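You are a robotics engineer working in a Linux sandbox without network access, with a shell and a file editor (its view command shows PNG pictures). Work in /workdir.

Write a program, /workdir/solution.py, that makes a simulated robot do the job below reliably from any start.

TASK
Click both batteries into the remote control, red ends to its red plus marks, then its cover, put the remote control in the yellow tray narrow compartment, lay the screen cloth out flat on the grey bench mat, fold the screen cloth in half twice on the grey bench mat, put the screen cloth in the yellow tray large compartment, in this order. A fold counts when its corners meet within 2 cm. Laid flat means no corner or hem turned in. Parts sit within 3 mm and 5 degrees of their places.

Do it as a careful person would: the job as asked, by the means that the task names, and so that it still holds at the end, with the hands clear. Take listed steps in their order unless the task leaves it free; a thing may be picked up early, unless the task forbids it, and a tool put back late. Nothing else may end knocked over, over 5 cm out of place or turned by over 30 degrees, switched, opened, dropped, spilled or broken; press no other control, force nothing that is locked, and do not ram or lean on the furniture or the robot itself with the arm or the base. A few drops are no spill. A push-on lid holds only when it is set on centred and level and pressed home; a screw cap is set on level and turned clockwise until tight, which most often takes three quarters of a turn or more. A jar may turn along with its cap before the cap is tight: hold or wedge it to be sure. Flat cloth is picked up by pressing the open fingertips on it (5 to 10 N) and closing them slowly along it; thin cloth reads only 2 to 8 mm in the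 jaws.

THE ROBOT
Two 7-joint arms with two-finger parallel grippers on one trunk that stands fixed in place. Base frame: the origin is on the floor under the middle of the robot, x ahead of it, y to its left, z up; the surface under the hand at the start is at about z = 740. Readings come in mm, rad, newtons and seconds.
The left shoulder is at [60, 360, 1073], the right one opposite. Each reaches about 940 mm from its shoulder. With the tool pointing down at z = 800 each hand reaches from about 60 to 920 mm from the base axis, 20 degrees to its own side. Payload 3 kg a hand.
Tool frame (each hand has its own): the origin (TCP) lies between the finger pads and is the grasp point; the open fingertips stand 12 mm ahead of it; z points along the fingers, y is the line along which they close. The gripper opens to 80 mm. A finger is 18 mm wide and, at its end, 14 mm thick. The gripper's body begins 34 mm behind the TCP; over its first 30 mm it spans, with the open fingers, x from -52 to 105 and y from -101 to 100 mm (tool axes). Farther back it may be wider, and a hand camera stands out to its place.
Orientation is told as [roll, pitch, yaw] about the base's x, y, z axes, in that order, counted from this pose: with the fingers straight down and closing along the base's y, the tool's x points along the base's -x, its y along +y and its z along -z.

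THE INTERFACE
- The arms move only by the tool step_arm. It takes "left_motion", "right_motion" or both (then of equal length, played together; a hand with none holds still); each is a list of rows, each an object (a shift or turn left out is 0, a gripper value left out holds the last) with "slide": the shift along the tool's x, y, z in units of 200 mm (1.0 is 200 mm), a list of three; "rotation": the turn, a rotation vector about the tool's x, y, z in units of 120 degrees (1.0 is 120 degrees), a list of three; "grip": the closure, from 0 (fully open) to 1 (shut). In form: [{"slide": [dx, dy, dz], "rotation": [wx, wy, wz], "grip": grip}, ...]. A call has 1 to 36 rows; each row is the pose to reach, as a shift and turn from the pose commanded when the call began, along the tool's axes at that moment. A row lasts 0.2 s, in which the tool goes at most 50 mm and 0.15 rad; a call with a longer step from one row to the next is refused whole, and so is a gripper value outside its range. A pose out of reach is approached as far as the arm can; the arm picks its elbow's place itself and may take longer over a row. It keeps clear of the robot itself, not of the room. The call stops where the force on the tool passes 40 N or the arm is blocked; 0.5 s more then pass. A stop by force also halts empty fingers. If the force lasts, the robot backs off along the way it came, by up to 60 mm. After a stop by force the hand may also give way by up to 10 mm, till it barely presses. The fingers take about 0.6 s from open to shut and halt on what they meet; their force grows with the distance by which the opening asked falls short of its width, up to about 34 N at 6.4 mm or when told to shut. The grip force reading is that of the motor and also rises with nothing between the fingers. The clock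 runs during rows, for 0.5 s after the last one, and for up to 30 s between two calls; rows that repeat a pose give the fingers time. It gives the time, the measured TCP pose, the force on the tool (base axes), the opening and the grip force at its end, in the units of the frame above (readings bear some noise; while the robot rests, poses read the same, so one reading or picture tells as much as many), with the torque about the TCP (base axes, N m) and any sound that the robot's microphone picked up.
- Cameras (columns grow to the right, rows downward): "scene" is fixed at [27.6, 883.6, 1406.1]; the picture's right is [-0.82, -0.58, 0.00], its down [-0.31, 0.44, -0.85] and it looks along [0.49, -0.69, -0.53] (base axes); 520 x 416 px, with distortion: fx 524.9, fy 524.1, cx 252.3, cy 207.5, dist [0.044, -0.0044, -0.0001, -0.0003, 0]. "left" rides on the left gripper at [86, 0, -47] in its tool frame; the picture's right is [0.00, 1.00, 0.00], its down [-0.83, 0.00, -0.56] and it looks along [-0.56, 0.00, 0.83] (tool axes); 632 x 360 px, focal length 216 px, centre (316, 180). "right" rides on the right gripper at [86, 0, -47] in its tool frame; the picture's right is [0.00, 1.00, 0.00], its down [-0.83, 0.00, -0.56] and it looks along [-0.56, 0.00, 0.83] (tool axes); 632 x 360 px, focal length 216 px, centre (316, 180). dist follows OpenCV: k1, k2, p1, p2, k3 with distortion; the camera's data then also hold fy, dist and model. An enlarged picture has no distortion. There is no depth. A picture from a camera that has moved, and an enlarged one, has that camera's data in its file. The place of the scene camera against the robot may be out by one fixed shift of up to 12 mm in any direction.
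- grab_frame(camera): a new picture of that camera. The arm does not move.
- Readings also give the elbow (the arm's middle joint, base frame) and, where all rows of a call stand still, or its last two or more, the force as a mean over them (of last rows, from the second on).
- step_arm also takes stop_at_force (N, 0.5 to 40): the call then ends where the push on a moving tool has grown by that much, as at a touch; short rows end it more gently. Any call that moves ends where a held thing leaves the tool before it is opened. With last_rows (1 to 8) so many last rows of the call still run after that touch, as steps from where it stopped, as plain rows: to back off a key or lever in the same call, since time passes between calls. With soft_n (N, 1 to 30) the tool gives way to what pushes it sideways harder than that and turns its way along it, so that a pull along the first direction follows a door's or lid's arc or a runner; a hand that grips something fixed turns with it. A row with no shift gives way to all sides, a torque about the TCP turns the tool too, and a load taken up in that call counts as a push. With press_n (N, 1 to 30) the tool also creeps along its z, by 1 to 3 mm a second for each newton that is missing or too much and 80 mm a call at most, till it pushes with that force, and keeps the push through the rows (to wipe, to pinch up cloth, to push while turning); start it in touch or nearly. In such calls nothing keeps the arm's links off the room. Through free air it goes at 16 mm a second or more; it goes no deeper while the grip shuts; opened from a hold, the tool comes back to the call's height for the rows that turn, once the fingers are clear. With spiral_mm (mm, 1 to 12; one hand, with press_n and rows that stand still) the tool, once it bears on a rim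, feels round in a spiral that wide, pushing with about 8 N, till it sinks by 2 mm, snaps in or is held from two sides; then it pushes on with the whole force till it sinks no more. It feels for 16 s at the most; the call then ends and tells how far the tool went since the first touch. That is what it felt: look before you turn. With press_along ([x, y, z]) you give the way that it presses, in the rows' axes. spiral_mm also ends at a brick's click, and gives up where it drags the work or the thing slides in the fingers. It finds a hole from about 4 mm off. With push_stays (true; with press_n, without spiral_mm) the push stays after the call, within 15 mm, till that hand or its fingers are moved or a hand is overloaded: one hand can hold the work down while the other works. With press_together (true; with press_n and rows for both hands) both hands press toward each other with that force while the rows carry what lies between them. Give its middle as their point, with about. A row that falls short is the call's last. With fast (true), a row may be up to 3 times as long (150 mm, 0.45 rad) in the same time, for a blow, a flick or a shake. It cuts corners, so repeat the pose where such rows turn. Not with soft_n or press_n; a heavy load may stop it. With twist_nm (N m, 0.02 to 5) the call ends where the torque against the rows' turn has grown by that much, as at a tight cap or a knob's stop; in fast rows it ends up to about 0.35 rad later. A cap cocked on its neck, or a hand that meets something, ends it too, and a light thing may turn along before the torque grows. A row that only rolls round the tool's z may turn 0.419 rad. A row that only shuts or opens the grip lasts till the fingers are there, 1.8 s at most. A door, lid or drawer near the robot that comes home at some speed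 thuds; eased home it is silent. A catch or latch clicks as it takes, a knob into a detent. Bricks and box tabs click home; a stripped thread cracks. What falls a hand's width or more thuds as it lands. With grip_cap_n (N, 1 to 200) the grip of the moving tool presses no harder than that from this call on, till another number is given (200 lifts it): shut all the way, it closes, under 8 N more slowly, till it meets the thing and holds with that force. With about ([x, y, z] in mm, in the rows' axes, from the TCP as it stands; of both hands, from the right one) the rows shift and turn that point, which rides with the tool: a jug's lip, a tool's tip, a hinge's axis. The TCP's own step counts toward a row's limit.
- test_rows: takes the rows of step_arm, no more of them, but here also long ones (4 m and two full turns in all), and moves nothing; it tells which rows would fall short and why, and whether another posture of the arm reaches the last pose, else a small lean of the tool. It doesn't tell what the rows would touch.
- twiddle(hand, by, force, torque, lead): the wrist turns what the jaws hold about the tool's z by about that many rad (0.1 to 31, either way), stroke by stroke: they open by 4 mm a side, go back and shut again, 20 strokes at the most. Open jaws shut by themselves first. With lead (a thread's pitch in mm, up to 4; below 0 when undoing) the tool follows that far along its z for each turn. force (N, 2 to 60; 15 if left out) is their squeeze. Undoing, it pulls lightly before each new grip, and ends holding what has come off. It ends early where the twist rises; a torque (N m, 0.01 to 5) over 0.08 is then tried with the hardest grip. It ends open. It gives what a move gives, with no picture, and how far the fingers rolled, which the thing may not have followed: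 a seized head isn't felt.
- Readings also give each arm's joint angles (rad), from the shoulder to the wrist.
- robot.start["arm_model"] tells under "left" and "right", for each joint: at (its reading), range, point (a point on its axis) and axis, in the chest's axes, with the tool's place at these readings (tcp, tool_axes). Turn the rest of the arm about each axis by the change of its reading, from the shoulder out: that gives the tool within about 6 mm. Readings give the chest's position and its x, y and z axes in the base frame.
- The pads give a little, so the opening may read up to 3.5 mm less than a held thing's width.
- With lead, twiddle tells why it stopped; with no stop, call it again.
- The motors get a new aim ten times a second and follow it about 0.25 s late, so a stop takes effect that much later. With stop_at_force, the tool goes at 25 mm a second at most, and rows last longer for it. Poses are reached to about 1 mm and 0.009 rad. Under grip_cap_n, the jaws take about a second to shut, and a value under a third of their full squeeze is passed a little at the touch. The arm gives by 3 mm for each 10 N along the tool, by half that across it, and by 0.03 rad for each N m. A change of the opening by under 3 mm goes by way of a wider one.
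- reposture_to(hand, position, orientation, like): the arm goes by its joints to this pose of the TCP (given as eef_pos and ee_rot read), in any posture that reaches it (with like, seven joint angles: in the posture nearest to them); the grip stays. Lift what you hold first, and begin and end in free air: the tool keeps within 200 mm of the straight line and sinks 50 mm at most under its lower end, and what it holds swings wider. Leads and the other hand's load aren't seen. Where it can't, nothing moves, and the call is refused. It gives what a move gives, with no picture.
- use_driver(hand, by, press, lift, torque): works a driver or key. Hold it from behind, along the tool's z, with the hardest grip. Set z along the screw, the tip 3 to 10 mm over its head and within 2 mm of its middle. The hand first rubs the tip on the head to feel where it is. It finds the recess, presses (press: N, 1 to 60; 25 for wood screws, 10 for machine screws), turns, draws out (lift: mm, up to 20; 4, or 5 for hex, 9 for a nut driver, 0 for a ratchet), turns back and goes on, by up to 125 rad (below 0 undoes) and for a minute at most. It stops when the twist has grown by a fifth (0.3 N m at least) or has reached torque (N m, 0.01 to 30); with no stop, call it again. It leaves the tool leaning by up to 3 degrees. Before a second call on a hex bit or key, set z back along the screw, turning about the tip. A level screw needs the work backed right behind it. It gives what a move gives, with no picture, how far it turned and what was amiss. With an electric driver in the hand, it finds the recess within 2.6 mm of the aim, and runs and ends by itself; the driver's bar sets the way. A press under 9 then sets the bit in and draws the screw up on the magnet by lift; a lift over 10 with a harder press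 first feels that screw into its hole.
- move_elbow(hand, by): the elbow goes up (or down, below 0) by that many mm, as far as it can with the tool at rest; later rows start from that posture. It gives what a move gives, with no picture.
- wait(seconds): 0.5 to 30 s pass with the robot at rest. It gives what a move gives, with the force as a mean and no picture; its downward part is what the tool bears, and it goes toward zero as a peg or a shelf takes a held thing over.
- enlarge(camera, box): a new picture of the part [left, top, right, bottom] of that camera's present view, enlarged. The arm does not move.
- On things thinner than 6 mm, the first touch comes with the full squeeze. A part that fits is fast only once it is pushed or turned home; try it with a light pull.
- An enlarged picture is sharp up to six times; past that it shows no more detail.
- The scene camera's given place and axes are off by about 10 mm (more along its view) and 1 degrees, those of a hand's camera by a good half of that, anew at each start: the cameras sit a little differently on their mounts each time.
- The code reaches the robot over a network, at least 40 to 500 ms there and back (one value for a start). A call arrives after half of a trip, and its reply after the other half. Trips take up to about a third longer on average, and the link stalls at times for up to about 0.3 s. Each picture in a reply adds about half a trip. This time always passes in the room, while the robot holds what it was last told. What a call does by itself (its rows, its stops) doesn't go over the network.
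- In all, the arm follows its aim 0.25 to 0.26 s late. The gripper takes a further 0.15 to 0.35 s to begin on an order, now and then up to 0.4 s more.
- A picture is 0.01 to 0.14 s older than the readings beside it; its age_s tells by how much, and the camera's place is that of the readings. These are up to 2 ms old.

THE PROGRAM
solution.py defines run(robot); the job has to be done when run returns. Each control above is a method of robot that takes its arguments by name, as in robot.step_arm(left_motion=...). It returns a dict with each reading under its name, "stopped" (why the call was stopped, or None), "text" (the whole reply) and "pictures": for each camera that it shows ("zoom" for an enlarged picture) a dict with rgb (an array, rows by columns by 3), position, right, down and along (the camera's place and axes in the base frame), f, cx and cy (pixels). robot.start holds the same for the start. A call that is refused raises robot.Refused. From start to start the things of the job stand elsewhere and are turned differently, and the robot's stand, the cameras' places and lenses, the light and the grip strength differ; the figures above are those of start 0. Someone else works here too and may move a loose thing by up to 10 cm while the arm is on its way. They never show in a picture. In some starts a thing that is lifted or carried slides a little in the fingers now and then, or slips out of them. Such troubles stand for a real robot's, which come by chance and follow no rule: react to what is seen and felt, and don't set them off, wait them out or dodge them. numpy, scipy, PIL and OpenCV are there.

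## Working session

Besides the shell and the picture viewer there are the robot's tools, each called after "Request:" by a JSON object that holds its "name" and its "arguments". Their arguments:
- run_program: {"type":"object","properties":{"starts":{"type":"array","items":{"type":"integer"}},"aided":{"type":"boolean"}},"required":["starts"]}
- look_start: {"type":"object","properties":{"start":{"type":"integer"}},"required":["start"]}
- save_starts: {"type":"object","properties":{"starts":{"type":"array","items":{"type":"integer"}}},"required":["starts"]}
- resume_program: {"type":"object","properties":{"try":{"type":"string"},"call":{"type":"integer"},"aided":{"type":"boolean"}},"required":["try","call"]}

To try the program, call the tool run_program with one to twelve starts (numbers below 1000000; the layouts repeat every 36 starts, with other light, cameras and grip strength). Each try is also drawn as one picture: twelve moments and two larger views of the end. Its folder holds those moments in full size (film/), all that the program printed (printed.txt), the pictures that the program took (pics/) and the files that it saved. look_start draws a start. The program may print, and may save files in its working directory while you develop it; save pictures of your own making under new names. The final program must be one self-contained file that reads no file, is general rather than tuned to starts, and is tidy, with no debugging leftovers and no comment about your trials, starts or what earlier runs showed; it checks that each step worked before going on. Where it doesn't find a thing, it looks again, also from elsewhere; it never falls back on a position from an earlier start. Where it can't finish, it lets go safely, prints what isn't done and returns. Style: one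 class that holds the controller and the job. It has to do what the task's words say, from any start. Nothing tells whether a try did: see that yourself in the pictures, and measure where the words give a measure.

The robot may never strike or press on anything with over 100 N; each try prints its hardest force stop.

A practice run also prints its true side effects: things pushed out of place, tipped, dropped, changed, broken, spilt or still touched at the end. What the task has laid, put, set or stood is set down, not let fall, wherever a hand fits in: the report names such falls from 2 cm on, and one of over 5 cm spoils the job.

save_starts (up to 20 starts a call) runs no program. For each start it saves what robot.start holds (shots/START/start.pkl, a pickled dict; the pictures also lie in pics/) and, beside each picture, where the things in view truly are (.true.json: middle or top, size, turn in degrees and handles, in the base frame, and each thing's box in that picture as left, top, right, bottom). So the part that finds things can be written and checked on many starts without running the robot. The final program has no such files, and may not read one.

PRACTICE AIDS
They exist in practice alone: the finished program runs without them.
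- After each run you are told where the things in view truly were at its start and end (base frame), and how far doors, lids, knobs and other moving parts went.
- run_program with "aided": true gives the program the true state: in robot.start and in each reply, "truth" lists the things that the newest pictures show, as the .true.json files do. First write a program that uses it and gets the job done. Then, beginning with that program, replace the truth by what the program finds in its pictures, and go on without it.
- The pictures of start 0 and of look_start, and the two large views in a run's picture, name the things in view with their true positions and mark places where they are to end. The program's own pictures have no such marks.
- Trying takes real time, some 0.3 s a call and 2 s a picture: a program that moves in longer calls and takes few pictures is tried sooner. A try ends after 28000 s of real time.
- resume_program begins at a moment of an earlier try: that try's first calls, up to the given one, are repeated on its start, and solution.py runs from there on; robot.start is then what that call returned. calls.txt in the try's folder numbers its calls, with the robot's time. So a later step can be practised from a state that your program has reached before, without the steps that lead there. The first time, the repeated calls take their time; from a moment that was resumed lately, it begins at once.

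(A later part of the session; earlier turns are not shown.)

View /workdir/v/a.png

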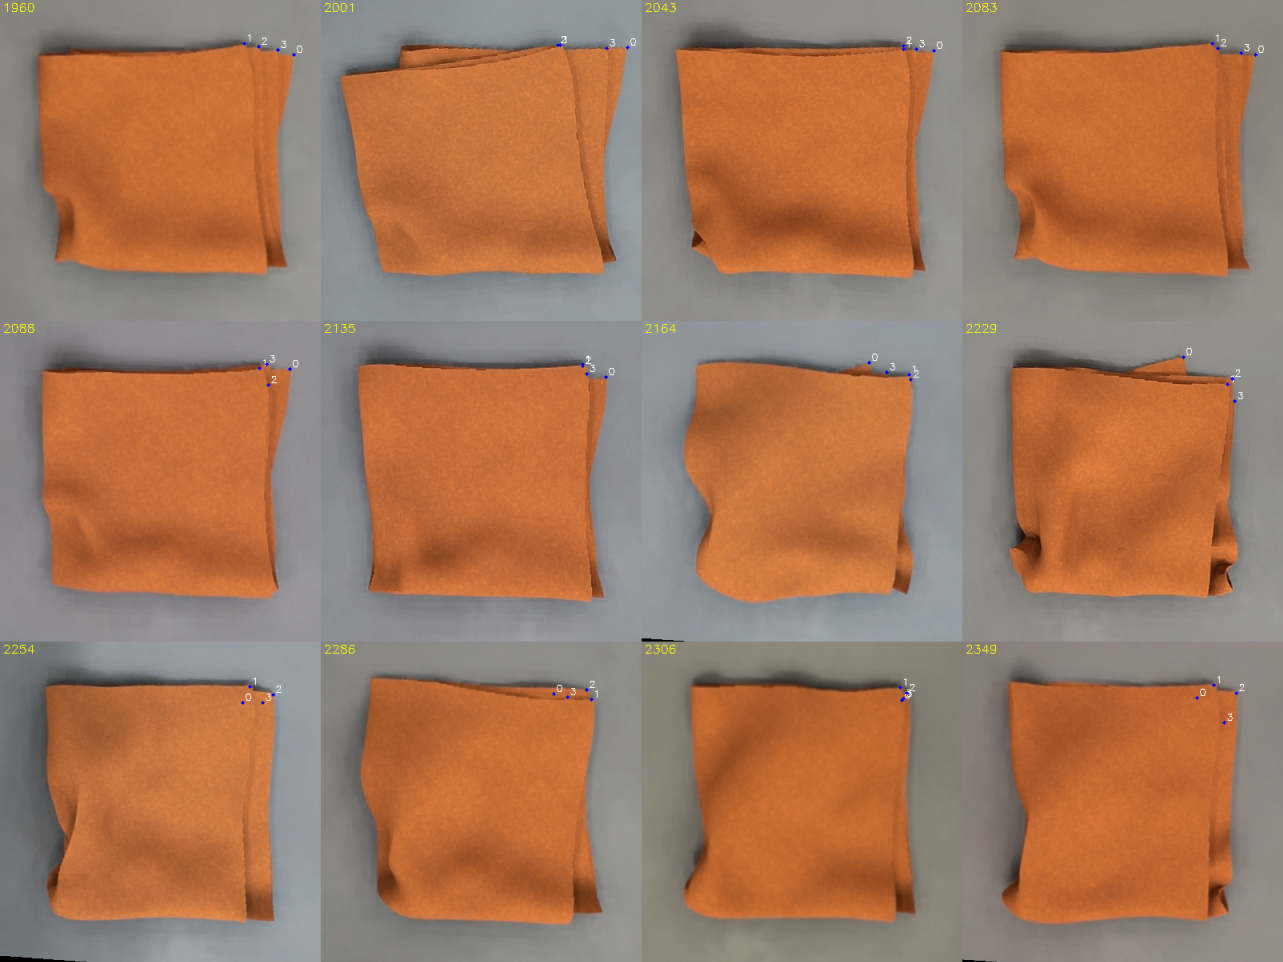

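```bash
cd /workdir; for n in 1960 2001 2083; do echo "== $n"; sed -n '1,/make_room/p' runs/061_start$n/log.txt | grep -v -E 'poke' | sed 's/^ *//' | cut -c1-125 | awk '{k=$0; gsub(/[0-9.-]+/,"",k)} s[k]++<2{print}' | head -16; done; echo; sed -n '/make_room/,/lay_flat/p;/restore_board/,$p' runs/061_start2254/log.txt | cut -c1-100; grep -c -E 'NOTE|REPOSED|REFUSED' runs/061*/log.txt | tr '\n' ' '
```

```text
== 1960
#29 fit_batteries t42 r65
grasp r [ 388. -359.] 13.3 
lower 0.4 
press -0.7  snap
grasp r [ 352. -359.] 12.7 
carry FAILED 0.0 ['stopped in row 8 (right hand): the held thing left the tool; the commanded pose is now the measured one'] 
carry FAILED 0.0 [] 
grasp r [ 400. -253.] 28.1 FAILED 
grasp r [ 400. -253.] 28.1 FAILED 
NOT DONE the batteries do not click in
#206 fit_cover t312 r424
NOT DONE the cover does not click on
#282 stow_remote t428 r589
grasp l [ 451. -298.] 45.8 
lower -0.1 
#305 make_room t480 r670
== 2001
#28 fit_batteries t37 r56
grasp r [ 346. -268.] 27.6 FAILED 
grasp r [ 346. -268.] 27.6 FAILED 
NOT DONE the batteries do not click in
#206 fit_cover t280 r363
NOT DONE the cover is not to be found
#224 stow_remote t305 r399
grasp l [ 370. -177.] 59.9 FAILED 
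grasp l [ 370. -177.] 59.9 FAILED 
NOT DONE the remote control does not go into the tray
#319 make_room t484 r637
== 2083
NOTE 14 left hand : row 6 (row 6: the arm is stretched; short by 9.0 mm and 0.052 rad)
NOTE 17 left hand : row 17 (row 17: the arm is stretched; short by 28.0 mm and 0.035 rad)
travel FAILED {'l': array([ 6.041e+02, -8.460e+01,  8.581e+02,  0.000e+00,  6.000e-01,
-7.000e-01])} 
#31 fit_batteries t47 r73
grasp r [ 361. -424.] 12.8 
lower 0.5 
press -0.6  snap
grasp r [ 330. -405.] 12.6 
lower 0.6 
press -0.2  snap
#86 fit_cover t130 r198
#119 stow_remote t176 r272
grasp l [300. 201.] 45.4 
grasp l [660. 271.] 59.5 FAILED 
grasp l [660. 270.] 60.5 FAILED 

#168 make_room t298 r503
  see_board <[494, 2] -19> 0.15 room -21 
  push_board -109 85 
  see_board <[469, -80] -19> 0.16 room 15 
#179 lay_flat t322 r551
#328 restore_board t611 r1328
  see_board <[467, -79] -19> 0.14 room 15 
  HARD 334 {'right_motion': 13, 'stop_at_force': 20} stopped in row 5 (right hand): the
  push_board 71 85 
  see_board <[471, -66] -19> 0.14 room 8 
  HARD 343 {'right_motion': 11, 'stop_at_force': 20} stopped in row 6 (right hand): the
  push_board 71 72 
  see_board <[478, -49] -18> 0.16 room 2 
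  push_board 71 54 
  see_board <[479, -47] -18> 0.16 room -0 
  HARD 361 {'right_motion': 8, 'stop_at_force': 20} stopped in row 4 (right hand): the
  push_board 71 51 
  see_board <[481, -39] -19> 0.14 room -4 
  push_board 71 43 
NOT DONE the board does not slide back
#371 withdraw t685 r1433
runs/061_start1960/log.txt:0 runs/061_start2001/log.txt:0 runs/061_start2043/log.txt:2 runs/061_start2083/log.txt:6 runs/061_start2088/log.txt:0 runs/061_start2135/log.txt:0 runs/061_start2164/log.txt:0 runs/061_start2229/log.txt:6 runs/061_start2254/log.txt:0 runs/061_start2286/log.txt:20 runs/061_start2306/log.txt:6 runs/061_start2349/log.txt:5 
```

```bash
cd /workdir && wc -l src/*.py && cat src/a_head.py src/b_motion.py
```

```text
  178 src/a_head.py
  213 src/b_motion.py
  170 src/c_see.py
  328 src/d_remote.py
  202 src/e_cloth.py
   31 src/f_job.py
 1122 total
"""Fits batteries and cover to a remote control, folds a screen cloth, and puts both in the tray.

Lengths are in mm and angles in rad. A pose is [x, y, z, roll, pitch, yaw] in the base frame.
"""
from itertools import product
from types import SimpleNamespace

import cv2
import numpy as np
from scipy.ndimage import map_coordinates
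from scipy.optimize import least_squares
from scipy.spatial.transform import Rotation

HANDS = ("left", "right")
SHOULDER = {"left": np.array([60.0, 360.0, 1073.0]), "right": np.array([60.0, -360.0, 1073.0])}
YAW_MIDDLE = {"left": -0.785, "right": 0.785}  # middle of the wrist's range, from the arm's heading
YAW_SPAN = 2.86
TOOL_DOWN = np.diag([-1.0, 1.0, -1.0])
CAMERA_PLACE = np.array([85.6, 0.0, -47.0])
CAMERA_AXES = np.array([[0.0, 1.0, 0.0], [-0.8277, 0.0, -0.5612], [-0.5612, 0.0, 0.8277]]).T
CAMERA_SIZE = np.array([632, 360])
CAMERA_FOCAL = 215.9
NADIR = 0.596  # the pitch at which a hand's camera looks straight down
TIP = 12.0  # from the grasp point to the fingertips
GIVE = 0.3  # mm for each newton along the tool
TABLE = 740.0
CLEAR = 830.0  # a height of the grasp point from which the fingers clear everything on the mat
PARK = {"left": np.array([400.0, 600.0, 1020.0, 0, 0, 0]), "right": np.array([400.0, -600.0, 1020.0, 0, 0, 0])}
PARK_JOINTS = [-0.6, -0.3, 0.0, 2.45, 0.0, 1.0, -0.6]
REACH = (260.0, 785.0)  # from the shoulder, with the fingers down

COLOURS = {"red": (-20, 12, 0.35), "orange": (13, 33, 0.45), "yellow": (36, 56, 0.45), "blue": (218, 255, 0.3)}
MAT_SIZE = np.array([448.0, 899.0])
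BOARD_SIZE = np.array([210.0, 156.0])
BOARD_TOP = TABLE + 8
REMOTE_SIZE = np.array([175.0, 46.0, 27.0])
LABEL_SIZE = np.array([50.0, 22.0])
LABEL_PLACE = np.array([39.5, 0.0])
PLUS_PLACES = np.array([[-6.2, 10.1], [-6.2, -7.7]])
BAY = np.array([-51.2, 0.2])
SLOTS = BAY + np.array([[0.4, 8.8], [0.4, -8.8]])
SEATED = 16.0  # height of a seated battery's axis over the remote's underside
COVER_SIZE = np.array([63.4, 44.4, 18.0])
BATTERY_SIZE = np.array([49.5, 13.3])
BATTERY_RADIUS = 7.0
RED_FROM = 8.3  # from a battery's middle to where its red end begins
TRAY_SIZE = np.array([310.0, 215.0])
TRAY_RIM = TABLE + 25
TRAY_FLOOR = TABLE + 4
NARROW, DIVIDER, LARGE = 109.0, 65.0, -44.0  # along the tray, from its middle
CLOTH_SIDE = 320.0
CLOTH_ROOM = 12.0  # wanted all round the flat cloth
CLOTH_TOUCH = TABLE + TIP + 2  # height of the grasp point with the fingertips on the cloth
CORNERS = np.array([[1, 1], [1, -1], [-1, 1], [-1, -1]])  # far left, far right, near left, near right


def heading(angle):
    return np.array([np.cos(angle), np.sin(angle)])


def angle_of(vector):
    return float(np.arctan2(vector[1], vector[0]))


def wrap(angle, about=0.0, period=2 * np.pi):
    return (angle - about + period / 2) % period - period / 2 + about


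def turn(points, angle):
    return np.asarray(points, float) @ np.array([heading(angle), heading(angle + np.pi / 2)])


def pose(xy, z, yaw=0.0, pitch=0.0, roll=0.0):
    return np.array([xy[0], xy[1], z, roll, pitch, yaw], float)


def axes_of(tool):
    return Rotation.from_euler("xyz", tool[3:]).as_matrix() @ TOOL_DOWN


def raised(tool, by):
    return tool + [0, 0, by, 0, 0, 0]


def grid(half_x, half_y, step):
    return np.dstack(np.meshgrid(np.arange(-half_x, half_x + step / 2, step), np.arange(-half_y, half_y + step / 2, step)))


def tones_of(rgb):
    """Hue in degrees, saturation, brightness and redness, with the picture's greys made neutral."""
    some = rgb[::4, ::4].reshape(-1, 3) + 1.0
    greys = some[(some.min(1) > 0.7 * some.max(1)) & (some.max(1) > 80) & (some.max(1) < 240)]
    white = np.median(greys / greys.mean(1, keepdims=True), 0) if len(greys) > 200 else 1.0
    balanced = np.float32(rgb / (128 * white))
    hue, saturation, brightness = cv2.split(cv2.cvtColor(balanced, cv2.COLOR_RGB2HSV))
    return SimpleNamespace(hue=wrap(hue, 150, 360), saturation=saturation, brightness=brightness,
                           redness=np.maximum(balanced[..., 0] - balanced[..., 1:].max(-1) - 0.05, 0))


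def coloured(view, colour):
    low, high, least = COLOURS[colour]
    tones = view.tones
    return (tones.hue > low) & (tones.hue < high) & (tones.saturation > least) & (tones.brightness > 0.15)


def rim_of(size, step):
    """Points round a rectangle, and the outward way at each."""
    points, normals = [], []
    for quarter in range(4):
        out, along = np.roll(size, quarter) / 2
        spread = np.linspace(-0.96 * along, 0.96 * along, int(2 * along / step) + 1)
        points += list(turn(np.c_[np.full_like(spread, out), spread], quarter * np.pi / 2))
        normals += [heading(quarter * np.pi / 2)] * len(spread)
    return np.array(points), np.array(normals)


def box(centre, yaw, z, size=None):
    return SimpleNamespace(centre=np.array(centre, float)[..., :2], yaw=yaw, z=z, size=size)


def gap_to(thing, points):
    """How far the points lie outside the thing's rectangle; below zero inside it."""
    over = np.abs(turn(points - thing.centre, -thing.yaw)) - thing.size / 2
    return np.linalg.norm(np.maximum(over, 0), axis=-1) + np.minimum(over.max(-1), 0)


def corners_of(thing):
    return thing.centre + turn(CORNERS * thing.size / 2, thing.yaw)


def gap_between(thing, other):
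    """How far two rectangles are apart at the least; the first may have many centres."""
    gaps = []
    for angle in (thing.yaw, thing.yaw + np.pi / 2, other.yaw, other.yaw + np.pi / 2):
        spans = [np.abs(heading(angle - each.yaw)) @ each.size / 2 for each in (thing, other)]
        gaps.append(np.abs((thing.centre - other.centre) @ heading(angle)) - sum(spans))
    return np.max(gaps, 0)


def margin_within(thing, other):
    """How far a rectangle, which may have many centres, lies inside another."""
    span = np.abs(turn(CORNERS * thing.size / 2, thing.yaw - other.yaw)).max(0)
    return (other.size / 2 - span - np.abs(turn(thing.centre - other.centre, -other.yaw))).min(-1)


def tips_of(patch, yaw):
    """The outline's outermost points along the diagonals of a square with that yaw."""
    return patch.outline[(turn(CORNERS, yaw) @ patch.outline.T).argmax(1)].astype(float)


def edge_of(patch, start, angle):
    """Where the line from `start` at that angle leaves the outline."""
    along, across = turn(patch.outline - start, -angle).T
    near = np.abs(across) < 9
    return start + heading(angle) * np.median(along[near & (along > along[near].max() - 8)])


def box_round(outline):
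    """The rectangle whose sides fit the outline best; its yaw is that of its length."""
    centre, size, degrees = cv2.minAreaRect(np.float32(outline))
    half = np.array(sorted(size, reverse=True)) / 2
    yaw = np.radians(degrees) + np.pi / 2 * (size[0] < size[1])
    for limit in (0.25, 0.12, 0.06):
        local = turn(outline - centre, -yaw)
        side = (np.abs(local) - half).argmax(1)
        out, along = np.take_along_axis(local, np.c_[side, 1 - side], 1).T
        near = (np.abs(np.abs(out) - half[side]) < 0.5 + limit * half[1]) & (np.abs(along) < 0.9 * half[1 - side])
        terms = np.c_[side == 0, side == 1, np.sign(out) * (side == 0), np.sign(out) * (side == 1), along * (2 * side - 1)]
        gaps = out - np.sign(out) * half[side]
        change = np.linalg.solve(terms[near].T @ terms[near] + 1e-3 * np.eye(5), terms[near].T @ gaps[near])
        centre, half, yaw = centre + turn(change[:2], yaw), half + change[2:4], yaw + change[4]
    return SimpleNamespace(centre=centre, size=2 * half, yaw=yaw, outline=outline, area=cv2.contourArea(np.float32(outline)))


class Unfinished(Exception):
    """A step of the job could not be done."""


class Job:
    """The controller and the job."""

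    def __init__(self, robot):
        self.robot = robot
        self.reading = robot.start
        self.aim = {}
        for hand in HANDS:
            self.aim[hand] = np.r_[self.reading[hand + "_eef_pos"], self.reading[hand + "_ee_rot"]]
            self.aim[hand][5] = self.wrist_yaw(hand, self.aim[hand], self.aim[hand][5])
        self.lens = {hand: np.zeros(6) for hand in HANDS}
        self.mat = self.tray = self.board = self.remote = self.battery = self.cover = self.cloth = None
        self.board_home = None

    # ---- moving ----

    @staticmethod
    def arm_heading(hand, xy):
        return angle_of(np.asarray(xy[:2]) - SHOULDER[hand][:2])

    def wrist_yaw(self, hand, xy, yaw, period=2 * np.pi):
        """The yaw, give or take whole periods, that is nearest the middle of the wrist's range."""
        return wrap(yaw, self.arm_heading(hand, xy) + YAW_MIDDLE[hand], period)

    def measured(self, hand):
        tool = np.r_[self.reading[hand + "_eef_pos"], self.reading[hand + "_ee_rot"]]
        tool[5] = wrap(tool[5], self.aim[hand][5])
        return tool

    def opening(self, hand):
        return self.reading[hand + "_opening"]

    def play(self, paths, openings=None, **options):
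        """Runs each hand through its poses, a row each. Tells whether the last row was reached."""
        count = len(next(iter(paths.values())))
        done = 0
        while done < count:
            end = min(count, done + 36)
            while end > done + 1 and any(np.abs(path[end - 1] - self.aim[hand])[3:].sum() > 2.0
                                         for hand, path in paths.items()):
                end -= 1
            motions = {}
            for hand, path in paths.items():
                axes = axes_of(self.aim[hand])
                rows = motions[hand + "_motion"] = []
                for index in range(done, end):
                    spin = Rotation.from_matrix(axes.T @ axes_of(path[index])).as_rotvec()
                    rows.append({"slide": list(axes.T @ (path[index] - self.aim[hand])[:3] / 200),
                                 "rotation": list(spin / np.radians(120))})
                    if openings is not None:
                        rows[-1]["grip"] = 1 - float(np.broadcast_to(openings, count)[index]) / 80
            self.reading = self.robot.step_arm(**motions, **options)
            strayed = self.reading["stopped"] or "out of reach" in self.reading["text"] or "press_n" in options
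            for hand, path in paths.items():
                self.aim[hand] = np.array(path[end - 1])
                if strayed:
                    self.aim[hand] = self.measured(hand)
                if "press_n" in options and not self.reading["stopped"]:
                    self.aim[hand][2] -= GIVE * self.reading[hand + "_wrist_force"][2]
            gaps = np.array([self.aim[hand] - path[end - 1] for hand, path in paths.items()])
            if "press_n" in options:
                gaps[:, 2] = 0
            if self.reading["stopped"] or (np.abs(gaps) > [4, 4, 4, 0.06, 0.06, 0.06]).any():
                return False
            done = end
        return True

    def move(self, targets, step=45.0, opening=None, **options):
        """Moves the hands in straight lines through their one or more target poses."""
        targets = {hand: np.atleast_2d(way) for hand, way in targets.items()}
        paths = {hand: [self.aim[hand]] for hand in targets}
        for index in range(len(next(iter(targets.values())))):
            legs = [way[index] - paths[hand][-1] for hand, way in targets.items()]
            rows = max(max(np.linalg.norm(leg[:3]) / step, np.abs(leg[3:]).sum() / 0.145, 1) for leg in legs)
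            for hand, way in targets.items():
                paths[hand] += list(np.linspace(paths[hand][-1], way[index], int(np.ceil(rows)) + 1)[1:])
        return self.play({hand: path[1:] for hand, path in paths.items()}, opening, **options)

    def jaws(self, hands, openings, **options):
        """Takes the jaws through these openings with the hands at rest."""
        openings = np.atleast_1d(openings)
        return self.play({hand: [self.aim[hand]] * len(openings) for hand in hands}, openings, **options)

    def rise(self, hands, height):
        lifts = {hand: max(0, height - self.aim[hand][2]) for hand in hands}
        if max(lifts.values()) > 1:
            self.move({hand: raised(self.aim[hand], lift) for hand, lift in lifts.items()})

    def park(self, hands):
        """Takes the hands out to the sides, and their arms back to a plain posture."""
        for hand in hands:
            if np.abs(PARK[hand] - self.aim[hand]).max() > 5:
                self.rise([hand], CLEAR + 60)
                try:
                    self.reading = self.robot.reposture_to(hand=hand, position=list(PARK[hand][:3]),
                                                           orientation=list(PARK[hand][3:]), like=PARK_JOINTS)
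                    self.aim[hand] = PARK[hand].copy()
                except self.robot.Refused:
                    if not self.move({hand: PARK[hand]}):
                        raise Unfinished(f"the {hand} arm cannot get out of the way")

    def travel(self, targets, opening=None, height=CLEAR):
        """Takes the hands up, across and down to their targets, with an idle hand parked. Tells whether they got there."""
        self.park([hand for hand in HANDS if hand not in targets])
        for attempt in range(2):
            if attempt:
                self.park(targets)
            self.rise(targets, height)
            if self.move({hand: [raised(tool, max(0, height - tool[2])), tool] for hand, tool in targets.items()}, opening=opening):
                return True
        return False

    def reach_margin(self, hand, places):
        spans = np.linalg.norm(np.atleast_2d(places)[:, :2] - SHOULDER[hand][:2], axis=1)
        return min(spans.min() - REACH[0], REACH[1] - spans.max())

    def hand_for(self, place):
        """The hand to look at a place: the right one, unless the place is on the left or out of its reach."""
        return "right" if place[1] < 30 and self.reach_margin("right", place) > -60 else "left"

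    def hand_to_touch(self, places):
        return max(HANDS, key=lambda hand: min(self.reach_margin(hand, places), 5 * (hand == "right")))

    def wrist_margin(self, hand, xy, yaw):
        return YAW_SPAN - abs(wrap(yaw - self.arm_heading(hand, xy) - YAW_MIDDLE[hand]))

    # ---- seeing ----

    @staticmethod
    def viewpoint(target, distance, yaw, pitch=NADIR):
        """The tool pose that puts the target in the middle of the hand's picture."""
        tool = pose(target, target[2], yaw, pitch)
        tool[:3] -= axes_of(tool) @ (CAMERA_AXES[:, 2] * distance + CAMERA_PLACE)
        return tool

    def camera(self, view, lens=None):
        """Place and axes of the camera that took the view."""
        lens = self.lens[view.hand] if lens is None else lens
        axes = axes_of(view.tool)
        mount = CAMERA_AXES @ Rotation.from_rotvec(lens[3:] / 200).as_matrix()
        return view.tool[:3] + axes @ (CAMERA_PLACE + lens[:3]), axes @ mount

    def project(self, view, points, lens=None):
        place, axes = self.camera(view, lens)
        seen = (np.asarray(points, float) - place) @ axes
        return seen[..., :2] / np.maximum(seen[..., 2:], 1) * view.focal + view.centre

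    def picture(self, hand, target=None, reach=None):
        """A view of all that the hand's camera sees, or an enlarged one of `reach` mm around the target."""
        view = SimpleNamespace(hand=hand, tool=self.measured(hand), focal=CAMERA_FOCAL, centre=CAMERA_SIZE / 2)
        if target is None:
            shot = self.robot.grab_frame(camera=hand)["pictures"][hand]
        else:
            place, axes = self.camera(view)
            half = np.clip(reach * view.focal / ((target - place) @ axes[:, 2]), 30, 178) * CAMERA_SIZE / CAMERA_SIZE[1]
            middle = np.clip(self.project(view, target), half, CAMERA_SIZE - half)
            box = [int(edge) for edge in (*(middle - half), *(middle + half))]
            shot = self.robot.enlarge(camera=hand, box=box)["pictures"]["zoom"]
        axes = np.array([shot["right"], shot["down"], shot["along"]]).T @ CAMERA_AXES.T
        view.tool = np.r_[shot["position"] - axes @ CAMERA_PLACE, Rotation.from_matrix(axes @ TOOL_DOWN).as_euler("xyz")]
        view.rgb = np.asarray(shot["rgb"], np.uint8)
        view.focal, view.centre = shot["f"], np.array([shot["cx"], shot["cy"]]) - 0.5
        view.tones = tones_of(view.rgb)
        return view

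    def rays(self, view, pixels, lens=None):
        place, axes = self.camera(view, lens)
        flat = (np.asarray(pixels, float) - view.centre) / view.focal
        ways = flat @ axes[:, :2].T + axes[:, 2]
        return place, ways / np.linalg.norm(ways, axis=-1, keepdims=True)

    def locate(self, view, pixels, z):
        """Where the pixels lie on the level plane at height z."""
        place, ways = self.rays(view, pixels)
        return (place + ways * (z - place[2]) / ways[..., 2:])[..., :2]

    def triangulate(self, views, pixels, seen, lens):
        """The points seen at pixels[view, point], and each view's misses, in mm at 200 mm from the camera."""
        places, ways = map(np.array, zip(*(self.rays(view, row, lens) for view, row in zip(views, pixels))))
        across = (np.eye(3) - ways[..., :, None] * ways[..., None, :]) * seen[..., None, None]
        points = np.linalg.solve(across.sum(0) + 1e-9 * np.eye(3),
                                 np.einsum("vpij,vj->pi", across, places)[..., None])[..., 0]
        misses = [(self.project(view, points, lens) - row) * 200 / view.focal for view, row in zip(views, pixels)]
        return points, misses * seen[..., None]

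    def fit_lens(self, views):
        """The camera's errors of mounting, from details matched between the views."""
        sift = cv2.SIFT_create(contrastThreshold=0.008, enable_precise_upscale=True)
        found = [sift.detectAndCompute(cv2.cvtColor(view.rgb, cv2.COLOR_RGB2GRAY), None) for view in views]
        if min(len(spots) for spots, _ in found) < 10:
            return None
        pixels = np.zeros((len(views), len(found[0][0]), 2))
        seen = np.zeros(pixels.shape[:2], bool)
        for index, (spots, looks) in enumerate(found):
            for best, second in cv2.BFMatcher().knnMatch(found[0][1], looks, k=2):
                if best.distance < 0.75 * second.distance:
                    pixels[index, best.queryIdx] = spots[best.trainIdx].pt
                    seen[index, best.queryIdx] = True
        lens = np.zeros(6)
        for limit in (9.0, 3.0, 1.0, 0.4):
            used = seen.copy()
            for index in range(1, len(views)):
                pair = [0, index]
                points, misses = self.triangulate([views[0], views[index]], pixels[pair], seen[pair], lens)
                used[index] &= (np.linalg.norm(misses[0], axis=-1) < limit) & (np.abs(points[:, 2] - 765) < 60)
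            used &= np.linalg.norm(self.triangulate(views, pixels, used, lens)[1], axis=-1).max(0) < 1.5 * limit
            if used[1:].sum(1).min() < 6:
                return None
            tracks = used.sum(0) > 1
            lens = least_squares(
                lambda guess: np.r_[self.triangulate(views, pixels[:, tracks], used[:, tracks], guess)[1].ravel(),
                                    0.03 * guess], lens, loss="soft_l1", f_scale=limit / 4).x
        return lens
```

```bash
cd /workdir && cat src/e_cloth.py src/f_job.py
```

```text
    # ---- the cloth ----

    def see_cloth(self, reach=215):
        """Looks at the cloth from above, till all of it is near the middle of the view."""
        elsewhere = [self.mat.centre + [0, shift] for shift in (0, -220, 220)]
        for _ in range(8):
            guess = self.cloth
            view = self.view_of("left", np.r_[guess.centre, TABLE], 1.85 * reach, reach, wrap(guess.yaw, 0, np.pi / 2))
            whole = self.find_cloth(view)
            if whole and np.linalg.norm(whole.centre - guess.centre) < 60:
                self.cloth = whole
                return whole
            reach = max(reach, 215)
            rough = whole or self.spot(view, "orange", TABLE)
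            if not rough and not elsewhere:
                break
            self.cloth = rough or box(elsewhere.pop(0), 0, TABLE)
        raise Unfinished("the cloth is not to be found")

    def cloth_site(self, board):
        """Where the flat cloth has the most room, and how much."""
        places = (self.mat.centre + grid(70, 300, 5)).reshape(-1, 2)
        square = wrap(self.tray.yaw, 0, np.pi / 2)
        best = []
        for yaw in np.radians(np.arange(-24, 25, 2)):
            site = box(places, yaw, TABLE, np.full(2, CLOTH_SIDE))
            corners = places[:, None] + turn(CORNERS * (CLOTH_SIDE / 2 - 15), yaw)
            spans = np.linalg.norm(corners - [SHOULDER[hand][:2] for hand in HANDS * 2], axis=-1)
            room = np.min([gap_between(site, self.tray), gap_between(site, board), margin_within(site, self.mat) + 10,
                           spans.min(1) - REACH[0] - 25, REACH[1] + 15 - spans.max(1)], 0)
            scores = np.minimum(room, 25) - 0.03 * np.linalg.norm(places - self.cloth.centre, axis=1) - 5 * abs(yaw - square)
            best.append((scores.max(), room[scores.argmax()], box(places[scores.argmax()], yaw, TABLE, site.size)))
        return max(best, key=lambda option: option[0])[1:]

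    def side_by_side(self, places, z, yaw):
        """Poses for the left and the right hand, with their cameras turned outward."""
        return {hand: pose(place, z, yaw + side * np.pi / 2) for hand, place, side in zip(HANDS, places, (-1, 1))}

    def drag(self, tools, ends):
        """Presses the shut fingertips on the cloth and draws them along to their ends."""
        self.travel({hand: raised(tool, 30) for hand, tool in tools.items()}, opening=0)
        self.move({hand: raised(tool, 3) for hand, tool in tools.items()}, step=12, stop_at_force=6)
        self.jaws(list(tools), [0] * 3, press_n=4)
        self.move({hand: np.r_[ends[hand], self.aim[hand][2:]] for hand in tools}, step=15, press_n=4)
        self.move({hand: raised(self.aim[hand], 50) for hand in tools})

    def is_flat(self, cloth, yaw):
        """Whether the cloth lies free and shows its full size every way."""
        spans = [np.linalg.norm(edge_of(cloth, start, way) - edge_of(cloth, start, way + np.pi))
                 for way in (yaw, yaw + np.pi / 2)
                 for start in cloth.centre + np.outer(np.linspace(-0.35, 0.35, 7) * cloth.size[1], heading(way + np.pi / 2))]
        return (cloth.area > 0.93 * CLOTH_SIDE ** 2 and min(spans) > CLOTH_SIDE - 20
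                and min(gap_between(cloth, thing) for thing in (self.tray, self.board)) > -2)

    def lay_flat(self, site):
        """Pulls the far and then the near corners outward, till the cloth is flat."""
        for pull in range(9):
            cloth = self.see_cloth()
            tips = tips_of(cloth, site.yaw)
            yaw = angle_of(tips[:2].sum(0) - tips[2:].sum(0))
            if pull % 2 == 0 and self.is_flat(cloth, yaw):
                return cloth
            tips = tips_of(cloth, yaw)
            edge, beyond = (slice(2, 4), 0) if pull % 2 else (slice(0, 2), 10)
            inward = (tips.mean(0) - tips) / np.linalg.norm(tips.mean(0) - tips, axis=1, keepdims=True)
            ends = site.centre + turn(CORNERS * (CLOTH_SIDE / 2 - 15) + [beyond, 0], site.yaw)
            self.drag(self.side_by_side((tips + 28 * inward)[edge], CLOTH_TOUCH, site.yaw), dict(zip(HANDS, ends[edge])))
            self.cloth = site
        raise Unfinished("the cloth does not lie flat")

    def press_on(self, tools, opening, force):
        """Presses the open fingertips on the cloth."""
        self.move({hand: raised(tool, 25) for hand, tool in tools.items()})
        self.move({hand: [raised(tool, 25), raised(tool, 15), raised(tool, 6)] for hand, tool in tools.items()}, step=12, opening=opening)
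        self.jaws(list(tools), [opening] * 4, press_n=force, grip_cap_n=30)

    def shut(self, hands, **options):
        """Shuts the nearly closed jaws on the cloth between them, and gives the hands that have got none."""
        weak = hands
        for attempt in range(3):
            if attempt:
                self.jaws(weak, [max(map(self.opening, weak)) + 7], **options)
            self.jaws(weak, [0] * 6, **options)
            weak = [hand for hand in hands if self.reading[hand + "_grip_force"] < 15 and self.opening(hand) > 1.2]
            if not weak:
                break
        return [hand for hand in hands if self.opening(hand) <= 1.2]

    def pinch(self, tools, force):
        """Gathers a pleat in each hand; a hand that gets none tries again, wider and harder. Tells whether all hold."""
        self.travel({hand: raised(tool, 35) for hand, tool in tools.items()}, opening=50)
        for more in (0, 4, 8):
            width = 50 + 2 * more
            self.press_on(tools, width, force + more)
            self.jaws(list(tools), np.arange(width - 8, 8, -8), press_n=force + more)
            tools = {hand: tools[hand] for hand in self.shut(list(tools), press_n=force + more)}
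            if not tools:
                return True
        return False

    def fold(self, tools, force, way):
        """Lifts the cloth by two points of its fold line, and lays it down doubled with that line leading along `way`."""
        def pair(ahead, z):
            return {hand: pose(tool[:2] + ahead * way, z, tool[5]) for hand, tool in tools.items()}

        self.park(HANDS)
        held = self.pinch(tools, force)
        if held:
            self.move(pair(0, 785), step=15)
            for ahead, z, step in ((0, 840, 30), (-100, 930, 30), (-100, 900, 30), (-40, 865, 20), (75, 762, 20)):
                self.move(pair(ahead, z), step=step)
        self.jaws(list(tools), [40, 40])
        self.move({hand: raised(self.aim[hand], 80) for hand in tools})
        return held

    def first_fold(self, cloth):
        """Folds the flat cloth into a strip that runs away from the robot, with its hems on the right."""
        tips = tips_of(cloth, wrap(cloth.yaw, 0, np.pi / 2))
        far, near = tips[:2].mean(0), tips[2:].mean(0)
        yaw, middle = angle_of(far - near), (far + near) / 2
        tools = {hand: pose(middle + side * (CLOTH_SIDE / 2 - 18) * heading(yaw), CLOTH_TOUCH, yaw)
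                 for hand, side in zip(HANDS, (1, -1))}
        return self.fold(tools, 10, heading(yaw + np.pi / 2))

    def bare_margin(self, cloth, hem, yaw):
        """How far the lower layer sticks out at this point of its hem: the upper layer's edge casts a shadow."""
        view = self.picture("left", np.r_[hem + 20 * heading(yaw + np.pi / 2), cloth.z], 70)
        band = hem + turn(grid(40, 30, 0.5) + [0, 30], yaw)
        inside = cv2.erode(np.uint8(coloured(view, "orange")), np.ones((5, 5)))
        shades = self.sample(view, np.where(inside, view.tones.brightness, np.nan), band, cloth.z)
        rises = np.nan_to_num(shades[4:] / shades[:-4] - 1).mean(1)
        return 1 + rises.argmax() / 2 if rises.max() > 0.015 else 0.0

    def second_fold(self, cloth):
        """Folds the strip into a square. The right hand takes the lower layer alone, which carries the upper one."""
        tips = tips_of(cloth, wrap(cloth.yaw, 0, np.pi))
        yaw = angle_of(tips[1] - tips[3])
        along, across = heading(yaw), heading(yaw + np.pi / 2)
        spine = edge_of(cloth, (tips[0] + tips[2]) / 2 + (V["bias"] + 1.5) * along - 40 * across, yaw + np.pi / 2)
        hem = edge_of(cloth, (tips[1] + tips[3]) / 2 + V["bias"] * along + 40 * across, yaw - np.pi / 2)
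        inset = min(self.bare_margin(cloth, hem, yaw) - 11.5, 8)
        return self.fold(self.side_by_side([spine - 2 * across, hem + inset * across], CLOTH_TOUCH, yaw), 8, -along)

    def stand(self, place, yaw, opening):
        """Stands the open left fingers just over the mat."""
        tool = pose(place, TABLE + TIP, self.wrist_yaw("left", place, yaw, np.pi))
        self.travel({"left": raised(tool, 35)}, opening=opening)
        self.press_on({"left": tool}, opening, 2)
        self.move({"left": raised(self.aim["left"], GIVE * self.reading["left_wrist_force"][2] + 0.8)})

    def straddle(self, cloth, lead, opening=78):
        """Stands the left fingers either side of the corner that lies at that angle. Gives how far they are from its tip."""
        out, aside = turn(cloth.outline - cloth.centre, -lead).T
        depth = next(depth for depth in range(40, 0, -1) if np.ptp(aside[out > out.max() - depth]) < opening - 7)
        span = aside[out > out.max() - depth]
        self.stand(cloth.centre + turn([out.max() - depth + 9, (span.min() + span.max()) / 2], lead), lead, opening)
        return depth - 9

    def square_up(self, cloth, lead):
        """Pats the four loose corners together from both sides."""
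        self.straddle(cloth, lead)
        self.jaws(["left"], [*range(70, 20, -8), 16, 16])
        self.jaws(["left"], [40, 60, 78])
        self.move({"left": raised(self.aim["left"], 50)})

    def carry_cloth(self, cloth, lead):
        """Clamps the four loose corners together, and lays the cloth along a diagonal of the large compartment."""
        def merit(end):
            places = goal.centre + np.outer([20, 95], heading(end))
            wrist = min(self.wrist_margin(hand, place, grip[5] + end - lead) for place in places)
            return min(self.reach_margin(hand, places), 200 * wrist - 20, 40) - abs(wrap(end - lead))

        hand, goal = "left", self.in_tray(LARGE)
        depth = self.straddle(cloth, lead)
        self.jaws([hand], np.arange(70, 8, -8))
        if not self.shut([hand]):
            grip = self.aim[hand].copy()
            end = max(goal.yaw + np.pi / 4 + np.arange(4) * np.pi / 2, key=merit)
            yaw = self.wrist_yaw(hand, goal.centre, grip[5] + end - lead)
            rest = goal.centre + (113 - depth) * heading(end)
            self.move({hand: [pose(grip[:2] - back * heading(lead), z, grip[5]) for back, z in ((0, 780), (50, 880), (70, 935))]},
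                      step=20)
            self.move({hand: [pose(rest - back * heading(end), z, yaw) for back, z in ((70, 935), (70, 870), (0, 763))]}, step=18)
            self.cloth = goal
        self.jaws([hand], [16, 28, 40, 44])
        self.let_go(hand, 44)

    def fold_cloth(self):
        site = self.make_room()
        self.first_fold(self.lay_flat(site))
        strip = self.see_cloth()
        self.second_fold(strip)
        self.lead = wrap(strip.yaw, 0, np.pi) - np.pi / 4
        cloth = self.see_cloth(140)
        self.square_up(cloth, wrap(cloth.yaw + np.pi / 4, self.lead, np.pi / 2))

    def stow_cloth(self):
        self.see_tray()
        cloth = self.see_cloth(140)
        self.carry_cloth(cloth, wrap(cloth.yaw + np.pi / 4, self.lead, np.pi / 2))
        self.see_cloth(140)

    # ---- the job ----

    def withdraw(self):
        """Sets down whatever a hand still holds, and takes both hands clear."""
        for hand in HANDS:
            if self.reading[hand + "_grip_force"] > 10 and self.opening(hand) > 1.2:
                self.move({hand: np.r_[self.aim[hand][:2], CLOTH_TOUCH + 6, self.aim[hand][3:]]}, step=5, stop_at_force=5)
                self.let_go(hand, min(self.opening(hand) + 14, 80))
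        self.park(HANDS)

    def work(self):
        steps = [(self.survey, "finding the things"),
                 (self.fit_batteries, "clicking in the batteries"),
                 (self.fit_cover, "clicking on the cover"),
                 (self.stow_remote, "putting the remote control in the tray"),
                 (self.fold_cloth, "laying out and folding the cloth"),
                 (self.stow_cloth, "putting the cloth in the tray"),
                 (self.restore_board, "leaving the board at its place")]
        try:
            while steps:
                steps[0][0]()
                steps.pop(0)
            print("The job is done.")
        except (Unfinished, self.robot.Refused) as trouble:
            print(f"Stopped: {trouble}. Not done: {'; '.join(name for _, name in steps)}.")
        self.withdraw()


def run(robot):
    Job(robot).work()
```

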